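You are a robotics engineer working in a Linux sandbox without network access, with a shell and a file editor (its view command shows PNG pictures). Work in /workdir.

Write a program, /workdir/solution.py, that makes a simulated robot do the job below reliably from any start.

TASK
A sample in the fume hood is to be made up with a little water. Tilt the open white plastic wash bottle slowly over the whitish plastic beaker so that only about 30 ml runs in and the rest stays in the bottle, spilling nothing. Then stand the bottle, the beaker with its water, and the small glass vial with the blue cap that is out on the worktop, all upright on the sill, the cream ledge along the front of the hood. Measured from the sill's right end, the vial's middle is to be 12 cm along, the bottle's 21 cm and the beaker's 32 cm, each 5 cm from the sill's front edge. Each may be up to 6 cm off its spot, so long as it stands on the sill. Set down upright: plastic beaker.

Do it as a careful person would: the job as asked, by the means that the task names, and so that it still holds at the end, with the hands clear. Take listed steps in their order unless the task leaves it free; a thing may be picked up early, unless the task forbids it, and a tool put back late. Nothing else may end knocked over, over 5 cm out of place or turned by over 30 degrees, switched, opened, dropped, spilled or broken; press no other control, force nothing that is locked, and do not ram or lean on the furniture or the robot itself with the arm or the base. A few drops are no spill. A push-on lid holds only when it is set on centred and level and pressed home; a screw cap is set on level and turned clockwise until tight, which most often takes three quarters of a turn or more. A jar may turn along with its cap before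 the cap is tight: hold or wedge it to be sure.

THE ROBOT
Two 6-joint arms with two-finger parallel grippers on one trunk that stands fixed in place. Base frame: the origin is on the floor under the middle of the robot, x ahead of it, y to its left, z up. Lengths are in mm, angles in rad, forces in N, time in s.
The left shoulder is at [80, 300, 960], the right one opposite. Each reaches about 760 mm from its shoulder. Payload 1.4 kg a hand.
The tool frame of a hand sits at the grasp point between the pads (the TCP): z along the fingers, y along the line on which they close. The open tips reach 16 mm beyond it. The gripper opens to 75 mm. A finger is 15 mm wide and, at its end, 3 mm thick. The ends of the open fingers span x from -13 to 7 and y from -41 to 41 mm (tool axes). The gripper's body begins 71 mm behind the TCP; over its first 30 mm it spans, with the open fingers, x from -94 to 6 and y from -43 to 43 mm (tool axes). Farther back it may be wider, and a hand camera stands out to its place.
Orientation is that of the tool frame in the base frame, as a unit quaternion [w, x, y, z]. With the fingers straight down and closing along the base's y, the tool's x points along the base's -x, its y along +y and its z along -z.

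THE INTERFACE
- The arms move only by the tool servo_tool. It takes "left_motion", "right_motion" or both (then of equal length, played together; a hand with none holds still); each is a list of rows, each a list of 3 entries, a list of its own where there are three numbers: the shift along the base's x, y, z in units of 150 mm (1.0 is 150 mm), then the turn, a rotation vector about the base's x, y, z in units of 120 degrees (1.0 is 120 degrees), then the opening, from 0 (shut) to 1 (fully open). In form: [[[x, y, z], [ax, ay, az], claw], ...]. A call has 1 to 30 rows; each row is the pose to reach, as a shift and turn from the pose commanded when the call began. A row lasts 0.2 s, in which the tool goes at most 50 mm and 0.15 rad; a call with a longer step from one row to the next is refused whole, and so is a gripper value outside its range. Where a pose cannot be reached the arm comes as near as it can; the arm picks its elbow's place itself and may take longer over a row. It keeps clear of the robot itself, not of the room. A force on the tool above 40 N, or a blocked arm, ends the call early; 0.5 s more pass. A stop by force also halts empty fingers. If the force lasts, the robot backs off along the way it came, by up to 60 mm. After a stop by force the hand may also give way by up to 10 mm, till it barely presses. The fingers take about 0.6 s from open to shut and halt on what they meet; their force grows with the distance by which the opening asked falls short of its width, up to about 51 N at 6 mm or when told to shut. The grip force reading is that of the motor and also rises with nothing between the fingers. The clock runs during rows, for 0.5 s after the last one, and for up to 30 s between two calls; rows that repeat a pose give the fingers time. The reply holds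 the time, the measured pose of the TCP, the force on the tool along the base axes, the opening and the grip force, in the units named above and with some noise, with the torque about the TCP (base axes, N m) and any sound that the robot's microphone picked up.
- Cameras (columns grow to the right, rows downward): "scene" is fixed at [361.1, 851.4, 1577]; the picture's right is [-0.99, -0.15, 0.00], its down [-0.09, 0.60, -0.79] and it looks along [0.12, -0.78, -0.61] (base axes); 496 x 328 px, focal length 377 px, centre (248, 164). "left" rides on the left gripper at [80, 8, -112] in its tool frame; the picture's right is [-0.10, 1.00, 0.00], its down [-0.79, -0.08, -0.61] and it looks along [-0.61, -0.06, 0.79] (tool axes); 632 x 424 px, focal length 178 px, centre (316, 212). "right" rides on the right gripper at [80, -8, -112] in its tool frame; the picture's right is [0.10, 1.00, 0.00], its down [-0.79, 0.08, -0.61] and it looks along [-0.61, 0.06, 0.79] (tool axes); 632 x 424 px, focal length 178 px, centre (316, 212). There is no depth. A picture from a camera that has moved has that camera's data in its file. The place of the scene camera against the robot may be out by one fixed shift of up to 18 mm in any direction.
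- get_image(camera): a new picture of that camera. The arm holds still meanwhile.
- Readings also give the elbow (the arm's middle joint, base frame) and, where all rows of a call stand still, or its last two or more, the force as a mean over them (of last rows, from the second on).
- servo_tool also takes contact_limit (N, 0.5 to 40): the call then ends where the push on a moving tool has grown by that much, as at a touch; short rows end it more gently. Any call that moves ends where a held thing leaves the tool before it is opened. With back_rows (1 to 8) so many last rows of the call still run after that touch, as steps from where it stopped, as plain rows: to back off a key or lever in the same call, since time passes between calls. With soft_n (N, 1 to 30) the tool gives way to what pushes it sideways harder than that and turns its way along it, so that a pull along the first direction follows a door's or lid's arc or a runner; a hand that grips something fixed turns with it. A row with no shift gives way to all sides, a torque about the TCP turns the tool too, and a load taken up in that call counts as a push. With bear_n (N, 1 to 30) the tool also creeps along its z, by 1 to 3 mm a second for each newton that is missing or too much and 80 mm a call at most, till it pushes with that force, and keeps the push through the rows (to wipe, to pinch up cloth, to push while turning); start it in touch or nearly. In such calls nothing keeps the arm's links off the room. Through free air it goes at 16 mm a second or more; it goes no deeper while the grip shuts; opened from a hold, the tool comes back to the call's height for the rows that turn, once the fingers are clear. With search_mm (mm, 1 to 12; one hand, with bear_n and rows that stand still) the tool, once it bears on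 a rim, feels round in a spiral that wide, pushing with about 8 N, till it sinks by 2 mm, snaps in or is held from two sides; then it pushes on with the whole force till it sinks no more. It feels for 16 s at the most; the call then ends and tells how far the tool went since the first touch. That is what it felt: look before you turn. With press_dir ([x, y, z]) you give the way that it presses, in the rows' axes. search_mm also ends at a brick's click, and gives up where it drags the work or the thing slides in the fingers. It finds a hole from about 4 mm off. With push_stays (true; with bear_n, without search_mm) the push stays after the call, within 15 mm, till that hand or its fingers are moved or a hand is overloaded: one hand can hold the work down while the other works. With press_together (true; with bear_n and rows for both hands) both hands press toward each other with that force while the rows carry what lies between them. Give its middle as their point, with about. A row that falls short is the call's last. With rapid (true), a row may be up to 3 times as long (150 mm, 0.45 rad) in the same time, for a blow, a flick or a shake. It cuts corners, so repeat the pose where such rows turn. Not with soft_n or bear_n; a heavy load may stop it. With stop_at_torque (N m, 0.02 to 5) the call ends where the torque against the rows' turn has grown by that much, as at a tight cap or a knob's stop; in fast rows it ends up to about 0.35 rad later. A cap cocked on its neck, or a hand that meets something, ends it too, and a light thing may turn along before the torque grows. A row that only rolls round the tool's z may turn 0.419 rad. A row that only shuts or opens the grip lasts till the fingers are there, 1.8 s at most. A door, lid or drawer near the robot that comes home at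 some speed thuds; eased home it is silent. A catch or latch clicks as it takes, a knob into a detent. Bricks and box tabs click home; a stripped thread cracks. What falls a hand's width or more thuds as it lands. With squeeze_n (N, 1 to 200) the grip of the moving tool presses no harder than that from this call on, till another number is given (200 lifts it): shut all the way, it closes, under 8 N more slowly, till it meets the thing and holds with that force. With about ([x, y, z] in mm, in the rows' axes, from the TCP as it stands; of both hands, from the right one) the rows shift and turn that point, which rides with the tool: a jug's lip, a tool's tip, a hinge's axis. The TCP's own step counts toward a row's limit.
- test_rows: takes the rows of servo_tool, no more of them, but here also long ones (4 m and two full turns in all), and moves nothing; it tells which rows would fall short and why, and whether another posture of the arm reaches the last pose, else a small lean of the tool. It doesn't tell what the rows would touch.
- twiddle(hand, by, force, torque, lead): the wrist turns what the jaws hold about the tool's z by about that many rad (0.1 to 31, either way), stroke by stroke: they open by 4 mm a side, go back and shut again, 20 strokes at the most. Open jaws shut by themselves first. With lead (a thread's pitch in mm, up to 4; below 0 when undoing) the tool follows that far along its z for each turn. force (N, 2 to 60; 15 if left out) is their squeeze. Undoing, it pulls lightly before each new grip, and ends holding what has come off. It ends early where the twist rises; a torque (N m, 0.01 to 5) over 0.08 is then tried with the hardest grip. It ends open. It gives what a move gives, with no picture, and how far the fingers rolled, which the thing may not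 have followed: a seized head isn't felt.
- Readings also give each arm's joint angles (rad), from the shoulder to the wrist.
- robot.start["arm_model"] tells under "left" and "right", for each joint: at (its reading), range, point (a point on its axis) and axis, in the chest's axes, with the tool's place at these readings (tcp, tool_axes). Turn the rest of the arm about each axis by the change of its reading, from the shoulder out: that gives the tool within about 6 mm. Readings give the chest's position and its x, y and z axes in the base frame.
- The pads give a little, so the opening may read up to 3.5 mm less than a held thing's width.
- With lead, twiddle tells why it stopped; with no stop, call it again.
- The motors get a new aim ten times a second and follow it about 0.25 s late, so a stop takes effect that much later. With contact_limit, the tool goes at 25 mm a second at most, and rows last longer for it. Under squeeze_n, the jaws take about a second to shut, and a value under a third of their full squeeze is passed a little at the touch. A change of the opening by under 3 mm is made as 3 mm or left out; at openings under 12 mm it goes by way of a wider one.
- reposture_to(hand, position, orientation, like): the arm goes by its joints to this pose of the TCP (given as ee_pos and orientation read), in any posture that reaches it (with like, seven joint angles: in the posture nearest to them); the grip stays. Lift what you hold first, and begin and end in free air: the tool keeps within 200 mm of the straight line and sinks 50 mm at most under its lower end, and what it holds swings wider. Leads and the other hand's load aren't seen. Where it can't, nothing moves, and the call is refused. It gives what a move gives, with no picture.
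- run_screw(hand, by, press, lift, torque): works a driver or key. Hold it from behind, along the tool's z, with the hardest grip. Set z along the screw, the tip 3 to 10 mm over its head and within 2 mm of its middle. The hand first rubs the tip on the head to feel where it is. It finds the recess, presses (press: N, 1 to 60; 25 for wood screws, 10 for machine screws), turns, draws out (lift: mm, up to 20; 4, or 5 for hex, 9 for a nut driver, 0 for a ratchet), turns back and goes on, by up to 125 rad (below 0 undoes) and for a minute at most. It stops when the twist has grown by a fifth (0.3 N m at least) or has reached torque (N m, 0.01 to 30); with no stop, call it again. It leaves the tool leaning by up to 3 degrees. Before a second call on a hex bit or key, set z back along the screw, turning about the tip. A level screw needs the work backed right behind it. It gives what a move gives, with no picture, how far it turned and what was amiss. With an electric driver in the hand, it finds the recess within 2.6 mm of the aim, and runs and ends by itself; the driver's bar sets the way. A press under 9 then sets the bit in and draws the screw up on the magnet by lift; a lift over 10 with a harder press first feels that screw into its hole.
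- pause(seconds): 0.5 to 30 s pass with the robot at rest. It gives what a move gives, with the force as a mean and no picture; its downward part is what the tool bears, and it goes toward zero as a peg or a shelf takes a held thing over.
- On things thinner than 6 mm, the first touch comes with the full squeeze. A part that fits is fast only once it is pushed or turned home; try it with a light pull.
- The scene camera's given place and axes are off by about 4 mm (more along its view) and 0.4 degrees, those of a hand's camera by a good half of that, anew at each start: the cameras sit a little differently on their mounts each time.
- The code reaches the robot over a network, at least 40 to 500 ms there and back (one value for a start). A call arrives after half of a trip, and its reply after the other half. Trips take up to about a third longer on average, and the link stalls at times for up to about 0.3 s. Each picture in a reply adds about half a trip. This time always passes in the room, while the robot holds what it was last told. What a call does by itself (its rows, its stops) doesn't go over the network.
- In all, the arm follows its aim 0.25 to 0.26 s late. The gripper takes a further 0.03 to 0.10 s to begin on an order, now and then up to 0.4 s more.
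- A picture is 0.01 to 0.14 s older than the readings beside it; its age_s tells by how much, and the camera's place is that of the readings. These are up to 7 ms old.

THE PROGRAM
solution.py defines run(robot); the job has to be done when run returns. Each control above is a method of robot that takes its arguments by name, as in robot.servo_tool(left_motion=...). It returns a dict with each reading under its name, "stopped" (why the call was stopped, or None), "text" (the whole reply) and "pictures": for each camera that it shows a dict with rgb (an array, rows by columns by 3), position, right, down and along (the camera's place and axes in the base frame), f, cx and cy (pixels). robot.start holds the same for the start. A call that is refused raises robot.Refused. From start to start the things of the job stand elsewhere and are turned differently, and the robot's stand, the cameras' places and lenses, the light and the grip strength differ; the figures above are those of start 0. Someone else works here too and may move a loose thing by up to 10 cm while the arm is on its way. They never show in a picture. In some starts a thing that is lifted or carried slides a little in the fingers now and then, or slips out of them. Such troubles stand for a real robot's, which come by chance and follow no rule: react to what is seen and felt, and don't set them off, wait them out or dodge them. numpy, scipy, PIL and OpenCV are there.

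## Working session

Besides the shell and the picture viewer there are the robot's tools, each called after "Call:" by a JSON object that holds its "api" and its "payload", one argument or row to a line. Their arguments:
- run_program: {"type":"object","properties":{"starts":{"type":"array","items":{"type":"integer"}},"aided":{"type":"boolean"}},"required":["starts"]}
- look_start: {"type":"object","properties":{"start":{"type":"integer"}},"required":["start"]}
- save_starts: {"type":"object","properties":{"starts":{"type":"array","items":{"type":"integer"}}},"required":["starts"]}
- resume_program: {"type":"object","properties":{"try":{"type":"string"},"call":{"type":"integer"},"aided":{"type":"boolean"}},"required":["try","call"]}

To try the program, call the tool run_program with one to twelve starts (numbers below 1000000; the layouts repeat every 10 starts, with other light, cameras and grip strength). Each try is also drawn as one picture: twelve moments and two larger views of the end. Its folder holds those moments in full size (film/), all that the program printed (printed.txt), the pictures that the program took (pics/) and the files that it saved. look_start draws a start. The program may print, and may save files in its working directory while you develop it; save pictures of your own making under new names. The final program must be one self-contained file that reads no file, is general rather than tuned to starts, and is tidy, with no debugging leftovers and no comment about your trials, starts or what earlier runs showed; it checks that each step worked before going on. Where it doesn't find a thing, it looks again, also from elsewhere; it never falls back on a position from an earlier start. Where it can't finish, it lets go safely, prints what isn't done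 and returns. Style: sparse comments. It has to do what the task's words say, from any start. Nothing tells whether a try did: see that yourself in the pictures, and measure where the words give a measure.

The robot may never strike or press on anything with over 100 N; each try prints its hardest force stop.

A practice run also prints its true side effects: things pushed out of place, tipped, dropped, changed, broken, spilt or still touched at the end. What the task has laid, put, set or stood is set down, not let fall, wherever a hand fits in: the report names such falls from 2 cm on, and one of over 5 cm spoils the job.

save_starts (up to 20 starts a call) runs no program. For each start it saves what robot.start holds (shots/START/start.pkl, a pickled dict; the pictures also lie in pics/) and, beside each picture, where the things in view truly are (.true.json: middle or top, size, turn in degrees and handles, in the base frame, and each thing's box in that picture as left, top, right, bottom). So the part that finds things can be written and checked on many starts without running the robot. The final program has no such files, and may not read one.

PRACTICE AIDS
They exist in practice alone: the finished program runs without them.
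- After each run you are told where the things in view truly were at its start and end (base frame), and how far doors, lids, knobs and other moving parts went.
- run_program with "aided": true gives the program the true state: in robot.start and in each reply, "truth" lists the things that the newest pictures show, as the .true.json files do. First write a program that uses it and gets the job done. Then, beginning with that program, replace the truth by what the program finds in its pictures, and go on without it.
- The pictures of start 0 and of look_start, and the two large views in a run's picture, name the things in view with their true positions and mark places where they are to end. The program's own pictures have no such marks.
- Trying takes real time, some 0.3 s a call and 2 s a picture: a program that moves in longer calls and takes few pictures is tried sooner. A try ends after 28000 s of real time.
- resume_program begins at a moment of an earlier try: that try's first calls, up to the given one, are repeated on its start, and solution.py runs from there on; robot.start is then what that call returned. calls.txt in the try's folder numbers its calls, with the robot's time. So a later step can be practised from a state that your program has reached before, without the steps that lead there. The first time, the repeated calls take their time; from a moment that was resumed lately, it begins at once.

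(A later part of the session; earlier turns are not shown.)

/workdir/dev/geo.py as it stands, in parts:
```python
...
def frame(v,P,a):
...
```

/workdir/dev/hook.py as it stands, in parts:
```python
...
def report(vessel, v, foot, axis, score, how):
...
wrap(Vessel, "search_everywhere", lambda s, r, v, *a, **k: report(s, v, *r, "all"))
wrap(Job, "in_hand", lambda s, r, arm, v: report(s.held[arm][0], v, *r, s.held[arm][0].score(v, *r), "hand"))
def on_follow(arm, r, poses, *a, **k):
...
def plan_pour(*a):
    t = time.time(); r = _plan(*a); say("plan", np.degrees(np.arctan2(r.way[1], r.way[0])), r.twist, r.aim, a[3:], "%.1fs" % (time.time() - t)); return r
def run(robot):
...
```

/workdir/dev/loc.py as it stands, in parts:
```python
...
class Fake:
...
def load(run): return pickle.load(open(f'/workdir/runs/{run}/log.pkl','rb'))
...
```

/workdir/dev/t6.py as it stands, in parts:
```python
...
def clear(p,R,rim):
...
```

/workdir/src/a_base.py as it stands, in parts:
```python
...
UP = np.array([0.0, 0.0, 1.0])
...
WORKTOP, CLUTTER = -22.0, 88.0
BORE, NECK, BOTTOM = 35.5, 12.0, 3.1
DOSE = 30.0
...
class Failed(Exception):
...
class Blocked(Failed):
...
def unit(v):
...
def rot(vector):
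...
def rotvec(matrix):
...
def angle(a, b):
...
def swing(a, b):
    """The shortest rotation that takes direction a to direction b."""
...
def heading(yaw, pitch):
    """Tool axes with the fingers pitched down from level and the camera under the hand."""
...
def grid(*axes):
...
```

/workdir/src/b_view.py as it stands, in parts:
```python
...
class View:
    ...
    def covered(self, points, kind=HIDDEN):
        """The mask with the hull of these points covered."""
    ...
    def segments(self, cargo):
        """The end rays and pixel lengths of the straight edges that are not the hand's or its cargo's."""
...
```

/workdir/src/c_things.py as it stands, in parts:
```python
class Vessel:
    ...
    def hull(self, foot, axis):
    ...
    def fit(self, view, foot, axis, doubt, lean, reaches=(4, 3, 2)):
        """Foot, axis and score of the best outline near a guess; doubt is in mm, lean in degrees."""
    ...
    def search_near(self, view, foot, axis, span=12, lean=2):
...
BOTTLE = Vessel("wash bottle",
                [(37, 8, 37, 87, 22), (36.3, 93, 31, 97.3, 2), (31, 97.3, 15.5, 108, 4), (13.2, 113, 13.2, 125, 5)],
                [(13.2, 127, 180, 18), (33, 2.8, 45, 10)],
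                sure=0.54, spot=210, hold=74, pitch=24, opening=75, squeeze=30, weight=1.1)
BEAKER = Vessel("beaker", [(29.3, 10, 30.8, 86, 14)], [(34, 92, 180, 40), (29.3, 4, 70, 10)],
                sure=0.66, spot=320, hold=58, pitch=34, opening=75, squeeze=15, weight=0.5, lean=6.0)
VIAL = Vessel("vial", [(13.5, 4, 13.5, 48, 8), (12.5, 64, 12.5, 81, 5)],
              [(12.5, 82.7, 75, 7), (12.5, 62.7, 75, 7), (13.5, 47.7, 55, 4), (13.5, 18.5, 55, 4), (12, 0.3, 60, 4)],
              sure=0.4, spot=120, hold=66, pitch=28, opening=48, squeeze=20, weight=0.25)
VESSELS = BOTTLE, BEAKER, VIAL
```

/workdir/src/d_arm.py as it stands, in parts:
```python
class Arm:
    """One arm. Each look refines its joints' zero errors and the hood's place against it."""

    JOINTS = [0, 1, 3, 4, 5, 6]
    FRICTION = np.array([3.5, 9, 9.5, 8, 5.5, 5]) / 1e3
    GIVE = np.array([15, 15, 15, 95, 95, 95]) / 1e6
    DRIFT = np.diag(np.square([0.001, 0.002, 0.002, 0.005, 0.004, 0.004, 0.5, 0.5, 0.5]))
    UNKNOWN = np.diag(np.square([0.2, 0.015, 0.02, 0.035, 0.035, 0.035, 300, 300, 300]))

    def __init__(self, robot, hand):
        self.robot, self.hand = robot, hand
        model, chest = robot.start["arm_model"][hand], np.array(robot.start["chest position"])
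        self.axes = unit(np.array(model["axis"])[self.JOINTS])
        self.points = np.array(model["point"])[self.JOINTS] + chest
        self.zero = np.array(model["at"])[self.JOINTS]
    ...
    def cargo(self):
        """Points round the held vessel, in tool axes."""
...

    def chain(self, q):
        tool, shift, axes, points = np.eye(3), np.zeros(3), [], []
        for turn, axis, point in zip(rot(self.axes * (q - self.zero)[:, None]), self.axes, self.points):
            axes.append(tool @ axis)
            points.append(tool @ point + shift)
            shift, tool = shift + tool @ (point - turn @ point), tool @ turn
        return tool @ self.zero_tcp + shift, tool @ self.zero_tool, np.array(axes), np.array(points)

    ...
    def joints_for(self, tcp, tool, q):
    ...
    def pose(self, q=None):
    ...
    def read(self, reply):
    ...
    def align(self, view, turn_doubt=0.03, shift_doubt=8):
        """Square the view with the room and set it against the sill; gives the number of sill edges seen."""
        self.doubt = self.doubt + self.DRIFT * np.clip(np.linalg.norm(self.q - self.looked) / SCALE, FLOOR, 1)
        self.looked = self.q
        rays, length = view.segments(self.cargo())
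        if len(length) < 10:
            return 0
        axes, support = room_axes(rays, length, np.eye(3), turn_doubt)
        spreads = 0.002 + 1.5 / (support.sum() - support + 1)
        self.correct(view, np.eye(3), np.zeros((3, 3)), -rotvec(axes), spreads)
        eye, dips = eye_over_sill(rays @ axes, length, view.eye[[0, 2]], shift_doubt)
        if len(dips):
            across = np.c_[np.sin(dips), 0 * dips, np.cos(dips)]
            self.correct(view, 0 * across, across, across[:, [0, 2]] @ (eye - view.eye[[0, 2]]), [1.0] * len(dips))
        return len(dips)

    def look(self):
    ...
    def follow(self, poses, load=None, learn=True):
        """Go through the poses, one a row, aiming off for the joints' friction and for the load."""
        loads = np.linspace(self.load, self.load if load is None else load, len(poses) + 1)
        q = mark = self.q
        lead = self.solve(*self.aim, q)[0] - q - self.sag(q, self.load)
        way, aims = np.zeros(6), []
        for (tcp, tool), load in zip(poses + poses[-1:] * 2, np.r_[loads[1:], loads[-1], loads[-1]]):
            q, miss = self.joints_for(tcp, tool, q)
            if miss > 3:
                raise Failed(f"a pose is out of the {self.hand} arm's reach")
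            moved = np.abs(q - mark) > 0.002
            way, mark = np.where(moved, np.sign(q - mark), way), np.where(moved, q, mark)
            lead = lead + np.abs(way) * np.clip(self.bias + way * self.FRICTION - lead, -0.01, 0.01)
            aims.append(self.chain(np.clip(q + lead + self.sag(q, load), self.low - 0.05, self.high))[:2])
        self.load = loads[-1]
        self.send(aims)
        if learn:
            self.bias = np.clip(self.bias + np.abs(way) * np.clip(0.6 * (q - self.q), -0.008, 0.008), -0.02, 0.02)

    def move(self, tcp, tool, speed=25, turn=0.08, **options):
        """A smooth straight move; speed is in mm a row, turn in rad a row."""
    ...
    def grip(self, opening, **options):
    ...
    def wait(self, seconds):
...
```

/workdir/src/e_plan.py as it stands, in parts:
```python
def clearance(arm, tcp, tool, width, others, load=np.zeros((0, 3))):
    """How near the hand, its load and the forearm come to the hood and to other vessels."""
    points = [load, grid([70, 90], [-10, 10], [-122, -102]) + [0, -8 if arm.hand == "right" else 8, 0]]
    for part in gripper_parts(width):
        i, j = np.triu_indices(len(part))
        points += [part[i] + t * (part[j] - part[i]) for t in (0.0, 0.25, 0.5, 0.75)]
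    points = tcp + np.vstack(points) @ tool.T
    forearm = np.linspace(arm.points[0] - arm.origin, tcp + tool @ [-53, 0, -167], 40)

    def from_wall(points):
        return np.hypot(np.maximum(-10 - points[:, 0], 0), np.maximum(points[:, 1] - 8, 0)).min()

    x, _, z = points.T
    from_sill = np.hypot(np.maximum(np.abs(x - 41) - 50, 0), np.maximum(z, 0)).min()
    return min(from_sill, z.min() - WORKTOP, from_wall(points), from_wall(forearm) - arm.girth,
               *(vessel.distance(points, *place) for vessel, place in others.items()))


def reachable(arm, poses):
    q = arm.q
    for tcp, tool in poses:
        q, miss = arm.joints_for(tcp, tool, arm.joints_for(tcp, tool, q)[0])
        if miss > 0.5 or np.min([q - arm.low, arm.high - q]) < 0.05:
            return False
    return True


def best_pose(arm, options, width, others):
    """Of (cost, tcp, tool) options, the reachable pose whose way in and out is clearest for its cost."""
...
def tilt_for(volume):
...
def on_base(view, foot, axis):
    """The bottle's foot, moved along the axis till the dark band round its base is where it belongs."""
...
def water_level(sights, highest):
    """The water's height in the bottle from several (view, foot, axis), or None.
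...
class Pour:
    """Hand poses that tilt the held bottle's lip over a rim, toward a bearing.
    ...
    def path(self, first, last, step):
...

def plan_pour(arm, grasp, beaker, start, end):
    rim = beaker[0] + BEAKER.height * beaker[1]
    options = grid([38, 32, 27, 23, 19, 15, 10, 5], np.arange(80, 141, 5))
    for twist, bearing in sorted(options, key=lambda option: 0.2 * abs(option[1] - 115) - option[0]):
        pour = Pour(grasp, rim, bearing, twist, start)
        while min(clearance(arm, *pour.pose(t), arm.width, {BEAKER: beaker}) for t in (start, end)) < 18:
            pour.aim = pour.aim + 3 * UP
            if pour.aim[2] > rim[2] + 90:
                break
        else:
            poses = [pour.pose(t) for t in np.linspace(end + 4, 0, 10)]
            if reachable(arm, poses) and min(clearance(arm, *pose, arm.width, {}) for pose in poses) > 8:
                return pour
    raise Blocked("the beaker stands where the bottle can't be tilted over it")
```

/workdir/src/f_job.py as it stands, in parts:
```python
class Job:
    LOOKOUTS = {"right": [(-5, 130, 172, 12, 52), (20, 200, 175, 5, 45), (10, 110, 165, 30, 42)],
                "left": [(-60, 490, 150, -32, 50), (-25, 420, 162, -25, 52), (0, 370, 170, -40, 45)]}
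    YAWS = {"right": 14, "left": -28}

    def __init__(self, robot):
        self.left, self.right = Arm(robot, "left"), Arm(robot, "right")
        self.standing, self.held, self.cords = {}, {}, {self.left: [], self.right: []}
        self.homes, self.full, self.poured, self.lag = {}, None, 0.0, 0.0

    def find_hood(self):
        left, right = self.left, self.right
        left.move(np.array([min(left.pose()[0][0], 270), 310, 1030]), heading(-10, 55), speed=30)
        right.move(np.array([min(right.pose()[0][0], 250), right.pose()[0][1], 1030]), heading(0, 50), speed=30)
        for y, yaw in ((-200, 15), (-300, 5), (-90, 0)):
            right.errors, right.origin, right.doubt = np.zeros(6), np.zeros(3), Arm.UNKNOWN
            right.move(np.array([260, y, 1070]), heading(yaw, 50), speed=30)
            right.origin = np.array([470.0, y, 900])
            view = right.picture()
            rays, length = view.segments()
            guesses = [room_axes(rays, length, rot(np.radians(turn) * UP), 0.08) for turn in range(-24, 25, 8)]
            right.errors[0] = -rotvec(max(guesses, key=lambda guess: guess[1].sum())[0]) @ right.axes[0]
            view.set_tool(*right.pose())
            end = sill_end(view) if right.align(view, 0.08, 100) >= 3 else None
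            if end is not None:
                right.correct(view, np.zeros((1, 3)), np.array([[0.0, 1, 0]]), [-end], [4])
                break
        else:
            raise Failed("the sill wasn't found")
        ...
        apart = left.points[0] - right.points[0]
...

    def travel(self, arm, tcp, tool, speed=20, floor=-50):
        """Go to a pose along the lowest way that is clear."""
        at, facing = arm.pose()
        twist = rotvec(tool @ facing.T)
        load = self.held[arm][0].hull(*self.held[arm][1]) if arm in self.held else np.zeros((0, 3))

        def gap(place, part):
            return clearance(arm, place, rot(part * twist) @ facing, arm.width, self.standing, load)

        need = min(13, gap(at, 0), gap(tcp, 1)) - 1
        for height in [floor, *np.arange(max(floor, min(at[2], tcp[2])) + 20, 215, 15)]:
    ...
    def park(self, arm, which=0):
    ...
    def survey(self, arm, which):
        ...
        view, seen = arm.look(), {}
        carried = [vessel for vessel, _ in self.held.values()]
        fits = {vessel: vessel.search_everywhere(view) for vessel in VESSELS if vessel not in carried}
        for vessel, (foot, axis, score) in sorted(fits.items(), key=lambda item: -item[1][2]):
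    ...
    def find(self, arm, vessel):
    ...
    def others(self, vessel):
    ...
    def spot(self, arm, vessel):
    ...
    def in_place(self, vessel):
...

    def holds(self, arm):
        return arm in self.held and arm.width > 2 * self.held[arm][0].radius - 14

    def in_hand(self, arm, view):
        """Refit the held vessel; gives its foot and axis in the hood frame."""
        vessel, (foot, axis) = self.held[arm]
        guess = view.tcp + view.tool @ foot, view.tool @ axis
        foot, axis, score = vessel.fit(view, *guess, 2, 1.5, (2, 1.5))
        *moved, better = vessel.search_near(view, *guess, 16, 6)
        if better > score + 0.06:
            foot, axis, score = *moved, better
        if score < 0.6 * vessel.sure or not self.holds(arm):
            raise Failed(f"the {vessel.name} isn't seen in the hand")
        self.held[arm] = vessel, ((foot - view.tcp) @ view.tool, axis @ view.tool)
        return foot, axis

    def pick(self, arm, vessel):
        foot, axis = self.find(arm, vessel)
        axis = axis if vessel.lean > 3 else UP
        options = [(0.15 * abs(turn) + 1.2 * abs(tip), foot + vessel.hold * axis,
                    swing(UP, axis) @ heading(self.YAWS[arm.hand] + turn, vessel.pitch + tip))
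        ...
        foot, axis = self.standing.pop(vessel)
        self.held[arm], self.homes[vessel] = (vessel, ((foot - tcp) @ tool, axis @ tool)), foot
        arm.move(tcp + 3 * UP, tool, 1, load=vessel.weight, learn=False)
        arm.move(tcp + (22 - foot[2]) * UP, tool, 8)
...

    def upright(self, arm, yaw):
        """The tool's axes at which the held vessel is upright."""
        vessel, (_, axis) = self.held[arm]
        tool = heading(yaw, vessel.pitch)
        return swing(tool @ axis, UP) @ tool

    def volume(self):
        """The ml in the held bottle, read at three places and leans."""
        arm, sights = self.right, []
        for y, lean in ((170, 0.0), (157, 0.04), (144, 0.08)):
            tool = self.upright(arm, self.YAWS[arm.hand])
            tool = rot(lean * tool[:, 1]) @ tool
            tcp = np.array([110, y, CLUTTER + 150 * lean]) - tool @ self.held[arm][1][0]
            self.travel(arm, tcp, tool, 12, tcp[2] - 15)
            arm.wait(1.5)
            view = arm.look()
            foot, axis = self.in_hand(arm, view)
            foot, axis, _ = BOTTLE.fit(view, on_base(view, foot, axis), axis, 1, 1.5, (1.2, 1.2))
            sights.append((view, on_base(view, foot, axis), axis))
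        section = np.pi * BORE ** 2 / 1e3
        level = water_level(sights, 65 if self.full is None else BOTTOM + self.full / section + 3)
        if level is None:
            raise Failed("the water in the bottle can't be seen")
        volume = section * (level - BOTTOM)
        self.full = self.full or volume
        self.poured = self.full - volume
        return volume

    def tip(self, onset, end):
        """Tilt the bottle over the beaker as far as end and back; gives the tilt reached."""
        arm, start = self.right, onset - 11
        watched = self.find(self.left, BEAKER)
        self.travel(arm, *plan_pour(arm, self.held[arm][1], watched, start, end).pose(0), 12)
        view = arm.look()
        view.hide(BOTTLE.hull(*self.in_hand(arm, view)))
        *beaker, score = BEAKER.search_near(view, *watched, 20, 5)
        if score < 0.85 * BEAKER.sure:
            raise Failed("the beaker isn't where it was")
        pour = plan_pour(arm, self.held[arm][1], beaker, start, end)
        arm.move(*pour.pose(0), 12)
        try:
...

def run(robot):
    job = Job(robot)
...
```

```bash
cd /workdir; python3 - <<'E'
def sub(f,a,b):
    s=open(f).read(); assert s.count(a)==1,(f,a,s.count(a)); open(f,'w').write(s.replace(a,b))
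d='src/d_arm.py'
sub(d,'np.clip(np.linalg.norm(self.q - self.looked) / SCALE, FLOOR, 1)','np.clip(np.linalg.norm(self.q - self.looked), 0.03, 1)')
sub(d,'[0.001, 0.002, 0.002, 0.005, 0.004, 0.004, 0.5, 0.5, 0.5]','[0.0005, 0.0012, 0.0012, 0.003, 0.002, 0.002, 0.3, 0.3, 0.3]')
sub(d,'if miss > 3:','if miss > 12:')
sub(d,'''    def chain(self, q):''','''    def holds(self):
        return self.vessel is not None and self.width > 2 * self.vessel.radius - 14

    def chain(self, q):''')
e='src/e_plan.py'
sub(e,'''def clearance(arm, tcp, tool, width, others, load=np.zeros((0, 3))):''','''def clearance(arm, tcp, tool, width, others, cargo=np.zeros((0, 3))):''')
sub(e,'its load and','its cargo and')
sub(e,'points = [load, grid','points = [cargo, grid')
sub(e,'''def reachable(arm, poses):
    q = arm.q
    for tcp, tool in poses:
        q, miss = arm.joints_for(tcp, tool, arm.joints_for(tcp, tool, q)[0])
        if miss > 0.5 or np.min([q - arm.low, arm.high - q]) < 0.05:
''','''def reachable(arm, poses, spare=6):
    q = arm.q
    for tcp, tool in poses:
        tcp = tcp + spare * unit(tcp + arm.origin - arm.points[1])
        q, miss = arm.joints_for(tcp, tool, arm.joints_for(tcp, tool, q)[0])
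        if miss > 0.5 or np.min([q - arm.low, arm.high - q]) < 0.03:
''')
sub(e,'grid([38, 32, 27, 23, 19, 15, 10, 5], np.arange(80, 141, 5))','grid([26, 22, 19, 16, 13], np.arange(80, 141, 5))')
sub(e,'np.linspace(end + 4, 0, 10)','np.linspace(end + 3, 0, 10)')
s=open('src/f_job.py').read()
new='''class Job:
    LOOKOUTS = {"right": [(-5, 130, 172, 12, 52), (20, 200, 175, 5, 45), (10, 110, 165, 30, 42)],
                "left": [(-60, 490, 150, -32, 50), (-25, 420, 162, -25, 52), (0, 370, 170, -40, 45)]}
    YAWS = {"right": 14, "left": -28}

    def __init__(self, robot):
        self.arms = self.left, self.right = Arm(robot, "left"), Arm(robot, "right")
        self.standing, self.homes, self.cords = {}, {}, {arm: [] for arm in self.arms}
        self.full, self.poured, self.lag = None, 0.0, -0.2

'''+s[s.index('    def find_hood'):s.index('    def travel')].replace('view.segments()','view.segments(right.cargo())')+'''    def travel(self, arm, tcp, tool, speed=20, floor=-50):
        """Go to a pose along the lowest way that is clear."""
        at, facing = arm.pose()
        twist = rotvec(tool @ facing.T)

        def gap(place, part):
            return clearance(arm, place, rot(part * twist) @ facing, arm.width, self.standing, arm.cargo())

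'''+s[s.index('        need = min(13'):s.index('    def holds')].replace('''        carried = [vessel for vessel, _ in self.held.values()]
''','''        carried = self.left.vessel, self.right.vessel
''')+'''    def in_hand(self, arm, view):
        """Refit the held vessel; gives its foot and axis in the hood frame."""
        vessel, (foot, axis) = arm.vessel, arm.grasp
        guess = view.tcp + view.tool @ foot, view.tool @ axis
        foot, axis, score = vessel.fit(view, *guess, 3, 1.5 if vessel is VIAL else 4, (3, 3, 2))
        *moved, better = vessel.search_near(view, *guess, 16, 6)
        if better > score + 0.1:
            foot, axis, score = *moved, better
        if score < 0.6 * vessel.sure or not arm.holds():
            raise Failed(f"the {vessel.name} isn't seen in the hand")
        arm.grasp = (foot - view.tcp) @ view.tool, axis @ view.tool
        return foot, axis

'''+s[s.index('    def pick'):s.index('    def upright')].replace('1.2 * abs(tip)','2.5 * abs(tip)').replace('''        self.held[arm], self.homes[vessel] = (vessel, ((foot - tcp) @ tool, axis @ tool)), foot
''','''        arm.vessel, arm.grasp, self.homes[vessel] = vessel, ((foot - tcp) @ tool, axis @ tool), foot
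''')+'''    def upright(self, arm, yaw):
        """The tool's axes at which the held vessel is upright."""
        tool = heading(yaw, arm.vessel.pitch)
        return swing(tool @ arm.grasp[1], UP) @ tool

    def volume(self):
        """The ml in the held bottle, read at three places and leans."""
        arm, sights = self.right, []
        for y, lean in ((170, 0.02), (157, 0.05), (144, -0.01)):
            tool = self.upright(arm, self.YAWS[arm.hand])
            tool = rot(lean * tool[:, 1]) @ tool
            places = [np.array([x, y, CLUTTER + 4]) - tool @ arm.grasp[0] for x in (110, 95, 80, 65)]
            tcp = next((place for place in places if reachable(arm, [(place, tool)], 12)), places[-1])
            self.travel(arm, tcp, tool, 12, tcp[2] - 10)
            arm.wait(1.5)
            view = arm.look()
            foot, axis = self.in_hand(arm, view)
            foot, axis, _ = BOTTLE.fit(view, on_base(view, foot, axis), axis, 1, 1.5, (1.2, 1.2))
            sights.append((view, on_base(view, foot, axis), axis))
        section = np.pi * BORE ** 2 / 1e3
        level = water_level(sights, 65 if self.full is None else BOTTOM + self.full / section + 3)
        if level is None:
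            raise Failed("the water in the bottle can't be seen")
        volume = section * (level - BOTTOM)
        self.full = self.full or volume
        self.poured = self.full - volume
        return volume

    def tip(self, onset, end):
        """Tilt the bottle over the beaker as far as end and back; gives the tilt reached."""
        arm, start = self.right, onset - 12
        watched = self.find(self.left, BEAKER)
        self.travel(arm, *plan_pour(arm, watched, start, end).pose(0), 12)
        view = arm.look()
        view.mask = view.covered(BOTTLE.hull(*self.in_hand(arm, view)))
        *beaker, score = BEAKER.search_near(view, *watched, 20, 5)
        if score < 0.85 * BEAKER.sure:
            raise Failed("the beaker isn't where it was")
        pour = plan_pour(arm, beaker, start, end)
        # The aim is kept against this view, so that it follows later corrections of the arm's model.
        seen_from, aim = arm.q, (pour.aim - view.tcp) @ view.tool
        arm.move(*pour.pose(0), 12)
        try:
            for first, last, step in ((0, start, 2.5), (start, onset - 3.5, 0.7)):
                arm.follow(pour.path(first, last, step))
                foot, axis = self.in_hand(arm, arm.look())
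                tcp, tool = arm.pose(seen_from)
                pour.grasp, pour.aim = arm.grasp, tcp + tool @ aim
                if np.linalg.norm(foot + BOTTLE.height * axis - pour.aim) > 22:
                    raise Failed("the bottle's mouth isn't over the beaker")
                arm.move(*pour.pose(last), 2, 0.008)
            foot, _, score = BEAKER.search_near(self.left.look(), *watched, 10, 2)
            if score < 0.75 * BEAKER.sure or np.linalg.norm(foot - watched[0]) > 8:
                raise Failed("the beaker has been moved")
            arm.follow(pour.path(onset - 3.5, end, 0.3))
            arm.wait(3)
            return angle(self.in_hand(arm, arm.look())[1], UP)
        finally:
            tilt = angle(arm.pose()[1] @ pour.grasp[1], UP)
            arm.follow(pour.path(tilt, min(tilt, start), 1.2) + pour.path(min(tilt, start), 0, 2.5))

    def dose(self):
        """Pour in portions: the first stays short and shows how the flow answers to the tilt."""
        arm = self.right
        if not arm.vessel:
            self.pick(arm, BOTTLE)
        volume = self.volume()
        for _ in range(5):
            if self.poured > DOSE - 3:
                return
            foot, axis = arm.grasp
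            if -foot @ axis > BOTTLE.hold + 10 or angle(heading(0, BOTTLE.pitch) @ axis, UP) > 9:
                raise Blocked("the bottle has slid in the fingers")
            goal = self.full - (DOSE if self.poured > 5 else DOSE - 5)
            reached = self.tip(tilt_for(volume) + min(self.lag, 0), tilt_for(goal) + self.lag)
            before, volume = volume, self.volume()
            lag = reached - tilt_for(volume)
            self.lag = self.lag + 0.6 * (lag - self.lag) if before - volume > 2 else max(self.lag + 0.4, lag)

    def put_down(self, arm, spot):
        vessel, foot = arm.vessel, arm.grasp[0]
        tools = [(0.15 * abs(turn), self.upright(arm, self.YAWS[arm.hand] + turn)) for turn in range(-32, 33, 4)]
        _, tool = best_pose(arm, [(cost, spot - tool @ foot, tool) for cost, tool in tools],
                            vessel.opening, self.others(vessel))
        self.travel(arm, np.r_[spot[:2], 22] - tool @ foot, tool, 12)
        for height, speed in ((8, 4), (-3, 1.5), (-4, 1.5), (-6, 1.5), (None, 0)):
            above = self.in_hand(arm, arm.look())[0][2] - spot[2]
            if height is None or (height < 0 and above < 2.5):
                break
            foot, axis = arm.grasp
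            tool = swing(tool @ axis, UP) @ tool
            arm.move(spot + height * UP - tool @ foot, tool, speed, 0.05, learn=height > 0)
        if above > 8:
            raise Failed(f"the {vessel.name} doesn't come down")
        self.standing[vessel] = spot, UP
        self.release(arm)

    def release(self, arm):
        """Let the weight go, open the fingers and draw them straight back."""
        opening = arm.vessel.opening if arm.holds() else 75
        if arm.load:
            arm.follow([arm.pose()] * 3, load=0, learn=False)
        arm.vessel = None
        arm.grip(75 * arm.claw or opening)
        tcp, tool = arm.pose()
        arm.move(tcp - 40 * tool[:, 2], tool, 4, learn=False)
        arm.move(tcp - 100 * tool[:, 2], tool, 12)

    def stand(self, vessel, arm):
        if not arm.vessel:
            self.pick(arm, vessel)
        self.put_down(arm, self.spot(arm, vessel))
        *self.standing[vessel], score = vessel.search_near(arm.look(), *self.standing[vessel], 14, vessel.lean)
        if score < vessel.sure or not self.in_place(vessel):
            raise Failed(f"the {vessel.name} doesn't stand right")
        self.park(arm)

    def attempt(self, step, *arguments):
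        """Run a step. After trouble, draw back the empty hands and give the trouble."""
        try:
            step(*arguments)
            return None
        except Failed as trouble:
            print(f"{step.__name__}: {trouble}")
            for arm in self.arms:
                arm.wait(1)
                if step != self.release and not arm.holds() and (arm.vessel or arm.pose()[0][2] < 100):
                    self.attempt(self.release, arm)
            return trouble

    def put_back(self, arm):
        for _ in range(3):
            if arm.vessel:
                self.attempt(self.put_down, arm, self.homes[arm.vessel])
        if not arm.vessel:
            self.attempt(self.park, arm)

    def bring(self, vessel):
        """Stand a vessel on its spot, with the other hand if the first can't; else put it back."""
        arms = [arm for arm in self.arms if arm.vessel in (None, vessel)][::1 if vessel is BEAKER else -1]
        for _ in range(5 if arms else 0):
            trouble = self.attempt(self.stand, vessel, arms[0])
            if not trouble:
                return
            if isinstance(trouble, Blocked):
                self.put_back(arms[0])
                arms = arms if arms[0].vessel else arms[::-1]
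        for arm in arms:
            self.put_back(arm)

    def review(self):
        """Look at the sill afresh; gives the vessels that aren't seen in their places."""
        missing = list(VESSELS)
        for arm, which in ((self.right, 0), (self.left, 0), (self.right, 1), (self.right, 2)):
            if missing and not arm.vessel:
                try:
                    seen = self.survey(arm, which)
                except Failed:
                    continue
                missing = [vessel for vessel in missing if vessel not in seen or not self.in_place(vessel)]
        return missing

    def do(self):
        """Gives what is left undone."""
        if all(self.attempt(self.find_hood) for _ in range(2)):
            return ["the whole job, as the sill wasn't found"]
        for _ in range(6):
            trouble = self.attempt(self.dose)
            if not trouble:
                break
            if isinstance(trouble, Blocked):
                self.put_back(self.right)
        missing = VESSELS
        for _ in range(2):
            for vessel in missing:
                self.bring(vessel)
            missing = self.review()
            if not missing:
                break
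        for arm in self.arms:
            if not arm.vessel:
                tcp, tool = arm.pose()
                self.attempt(self.travel, arm, np.r_[-70, tcp[1:]], tool)
        undone = [f"the {vessel.name} doesn't stand on its spot" for vessel in missing]
        if abs(self.poured - DOSE) > 6:
            undone.insert(0, f"{self.poured:.0f} ml were poured instead of {DOSE:.0f}")
        return undone


'''+s[s.index('def run(robot)'):]
open('src/f_job.py','w').write(new)
sub(e,'def plan_pour(arm, grasp, beaker, start, end):','def plan_pour(arm, beaker, start, end):')
sub(e,'Pour(grasp, rim, bearing, twist, start)','Pour(arm.grasp, rim, bearing, twist, start)')
h='dev/hook.py'
sub(h,'report(s.held[arm][0], v, *r, s.held[arm][0].score(v, *r), "hand")','report(arm.vessel, v, *r, arm.vessel.score(v, *r), "hand")')
sub(h,'a[3:], "%.1fs"','np.array(a[2:]), "%.1fs"')
E
grep -n "held\|\.hide(" src/*.py; cd dev; cat > t44.py <<'E'
exec(open('loc.py').read())
import time
for s in (20,21,24,22):
    L=load('009_start%d'%s); e=[e for e in L if e['cam']=='right' and 'volume' in e['tag']][0]
    arm=Arm(Fake(s),'right'); arm.errors,arm.origin,arm.q,arm.width=e['errors'],e['origin'],e['q'],72
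    for pitch in (24,27,30,33):
        tool=heading(0,pitch); arm.grasp=(-76*UP@tool,UP@tool); row=[]
        for b in ((135,292),(135,200),(135,370)):
            beaker=np.array([*b,-20.]),unit(np.array([-.06,.11,1])); t=time.time()
            try: p=plan_pour(arm,beaker,82,102); row.append('b%.0f t%d h%.0f %.1fs'%(np.degrees(np.arctan2(p.way[1],p.way[0])),p.twist,p.aim[2]-72,time.time()-t))
            except Failed as f: row.append('none %.1fs'%(time.time()-t))
        print(s,pitch,row)
E
python3 t44.py
```

```text
src/d_arm.py:27:        """Points round the held vessel, in tool axes."""
src/e_plan.py:117:    """Hand poses that tilt the held bottle's lip over a rim, toward a bearing.
src/e_plan.py:129:        part, (foot, held) = min(tilt / self.start, 1), self.grasp
src/e_plan.py:131:        side = unit(np.cross(held, np.cross([0, 1, 0], held)))
src/e_plan.py:132:        under = np.cos(twist) * side + np.sin(twist) * np.cross(side, held)
src/e_plan.py:134:        tool = np.array([axis, down, np.cross(axis, down)]).T @ [held, under, np.cross(held, under)]
src/e_plan.py:137:        return lip - tool @ (foot + BOTTLE.height * held), tool
src/f_job.py:95:        """Refit the held vessel; gives its foot and axis in the hood frame."""
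src/f_job.py:148:        """The tool's axes at which the held vessel is upright."""
src/f_job.py:153:        """The ml in the held bottle, read at three places and leans."""
20 24 ['b125 t26 h67 0.3s', 'b105 t26 h67 0.2s', 'none 2.3s']
20 27 ['b120 t22 h70 0.4s', 'b105 t26 h67 0.1s', 'none 2.3s']
20 30 ['b130 t22 h73 0.7s', 'b105 t26 h70 0.1s', 'none 2.2s']
20 33 ['b125 t16 h79 1.6s', 'b105 t26 h73 0.1s', 'none 2.5s']
21 24 ['b120 t26 h67 0.1s', 'b105 t26 h67 0.2s', 'none 2.0s']
21 27 ['b130 t26 h70 0.2s', 'b105 t26 h67 0.1s', 'none 2.0s']
21 30 ['b125 t22 h73 0.5s', 'b105 t26 h70 0.1s', 'none 2.6s']
21 33 ['b130 t19 h79 2.1s', 'b105 t26 h73 0.2s', 'none 4.1s']
24 24 ['b115 t26 h67 0.1s', 'b105 t26 h67 0.2s', 'b130 t26 h67 0.4s']
24 27 ['b115 t26 h67 0.1s', 'b105 t26 h67 0.2s', 'b140 t26 h70 0.5s']
24 30 ['b115 t26 h70 0.0s', 'b105 t26 h70 0.1s', 'b135 t22 h73 0.7s']
24 33 ['b115 t26 h73 0.0s', 'b105 t26 h73 0.1s', 'b135 t19 h79 1.8s']
22 24 ['b115 t26 h67 0.0s', 'b105 t26 h67 0.2s', 'b140 t26 h67 0.5s']
22 27 ['b115 t26 h67 0.0s', 'b105 t26 h67 0.2s', 'b140 t22 h73 1.3s']
22 30 ['b115 t26 h70 0.0s', 'b105 t26 h70 0.2s', 'b135 t19 h73 1.6s']
22 33 ['b120 t26 h73 0.1s', 'b105 t26 h73 0.2s', 'b140 t16 h82 2.4s']
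```

```bash
cd /workdir; wc -l src/*.py dev/hook.py; cat dev/build.sh; cat dev/hook.py
```

```text
   72 src/a_base.py
  134 src/b_view.py
  118 src/c_things.py
  160 src/d_arm.py
  159 src/e_plan.py
  339 src/f_job.py
   60 dev/hook.py
 1042 total
cd /workdir; cat src/*.py $@ > solution.py; python3 -c "import ast;ast.parse(open('solution.py').read())"; wc -l solution.py


# ---- dev logging (not part of the final program)
import pickle, sys, traceback, time
np.set_printoptions(precision=1, suppress=True, linewidth=200)
LOG, OUT, STATE = [], open("trace.txt", "w"), {"truth": {}, "clock": 0, "calls": 0}
def say(*a):
    print("[%d %.0fs]" % (STATE["calls"], STATE["clock"]), *a, file=OUT); OUT.flush()
def caller(n=2):
    return ">".join([f.name for f in traceback.extract_stack()[:-n] if f.name in dir(Job) and f.name not in ("do", "attempt", "travel", "stand", "dose", "find", "bring")][-2:])
class Spy:
    def __init__(self, robot): self.r, self.start, self.Refused = robot, robot.start, robot.Refused
    def __getattr__(self, name):
        def call(**kw):
            r = getattr(self.r, name)(**kw); STATE["calls"] += 1; STATE["clock"] = r.get("clock", STATE["clock"]); STATE["last"] = r
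            if name == "get_image": STATE["truth"] = {t["name"]: t for t in r.get("truth", [])}
            for l in r["text"].split("\n"):
                if name != "get_image" and not l.startswith(("left_", "right_", "chest", "clock", "left joints", "right joints")) and l.replace("click", "").strip(", ") not in ("heard:", ""): say("  >>", l)
            return r
        return call
def wrap(cls, name, after):
    f = getattr(cls, name)
    def g(self, *a, **k):
        r = f(self, *a, **k); after(self, r, *a, **k); return r
    setattr(cls, name, g)
NAMES = {"wash bottle": "wash bottle", "beaker": "plastic beaker", "vial": "sample vial"}
def on_picture(arm, v):
    v.index = len(LOG)
    LOG.append(dict(tag=caller(), cam=arm.hand, pic=STATE["last"]["pictures"][arm.hand], p=arm.reading[0], R=arm.reading[1], q=arm.q, w=arm.width, t=STATE["clock"], truth=STATE["truth"], pose=arm.pose(), fits=[], call=STATE["calls"]))
def on_align(arm, n, v, *a):
    e = LOG[v.index]; p0, R0 = e["pose"]; e["pose"] = arm.pose(); e["errors"], e["origin"], e["doubt"] = arm.errors, arm.origin, arm.doubt
    say("look", v.index, arm.hand, e["tag"], "n", n, "tcp", v.tcp, "jump", v.tcp - p0, np.degrees(rotvec(v.tool @ R0.T)))
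def report(vessel, v, foot, axis, score, how):
    t = LOG[v.index]["truth"].get(NAMES[vessel.name]); LOG[v.index]["fits"].append((vessel.name, foot, axis, score))
    at = axis @ v.tool
    say("   ", how, vessel.name, foot, "tilt %.1f" % angle(axis, UP), "score %.2f" % score, "tool", (foot + vessel.hold * axis - v.tcp) @ v.tool, "pitch %.1f roll %.1f" % (np.degrees(np.arctan2(-at[2], -at[0])), np.degrees(at[1])),
        *(["| mid", (foot + {"wash bottle": 63.5, "beaker": 46, "vial": 40}[vessel.name] * axis).round(), "true", np.array(t["centre"]) - STATE["o"], t["tilt"]] if t else []))
wrap(Arm, "picture", on_picture); wrap(Arm, "align", on_align)
wrap(Vessel, "search_near", lambda s, r, v, *a, **k: report(s, v, *r, "near") if "in_hand" not in caller() else 0)
wrap(Vessel, "search_everywhere", lambda s, r, v, *a, **k: report(s, v, *r, "all"))
wrap(Job, "in_hand", lambda s, r, arm, v: report(arm.vessel, v, *r, arm.vessel.score(v, *r), "hand"))
def on_follow(arm, r, poses, *a, **k):
    p, R = arm.pose(); say("move", arm.hand, caller(), len(poses), "to", poses[-1][0], "miss", p - poses[-1][0], np.degrees(rotvec(R @ poses[-1][1].T)), "bias", (arm.bias * 1e3).round().astype(int), "w", arm.width)
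wrap(Arm, "follow", on_follow)
wrap(Job, "spot", lambda s, r, arm, v: say("spot", v.name, r))
wrap(Arm, "grip", lambda arm, r, *a, **k: say("grip", arm.hand, arm.width, STATE["last"][arm.hand + "_finger_force"]))
_level, _plan, _run = water_level, plan_pour, run
def water_level(sights, top):
    r = _level(sights, top); say("level", r, np.array([_level([s], top) or 0 for s in sights])); return r
wrap(Job, "volume", lambda s, r: (say("volume %.1f poured %.1f" % (r, s.poured)), print("v %.1f" % r, end=" ")))
wrap(Job, "tip", lambda s, r, *a: (say("tipped %.1f" % r, np.array(a)), print("t %.1f" % r, end=" ")))
wrap(Job, "attempt", lambda s, r, *a: say("TROUBLE", r) if r else 0)
def plan_pour(*a):
    t = time.time(); r = _plan(*a); say("plan", np.degrees(np.arctan2(r.way[1], r.way[0])), r.twist, r.aim, np.array(a[2:]), "%.1fs" % (time.time() - t)); return r
def run(robot):
    T = {t["name"]: t for t in robot.start.get("truth", [])}
    STATE["o"] = np.array(T["hood sill"]["top"]) - [59, 410, 0] if T else 0
    try: _run(Spy(robot))
    except Exception: say(traceback.format_exc()); print(traceback.format_exc()[-600:])
    finally: pickle.dump(LOG, open("log.pkl", "wb"))
```

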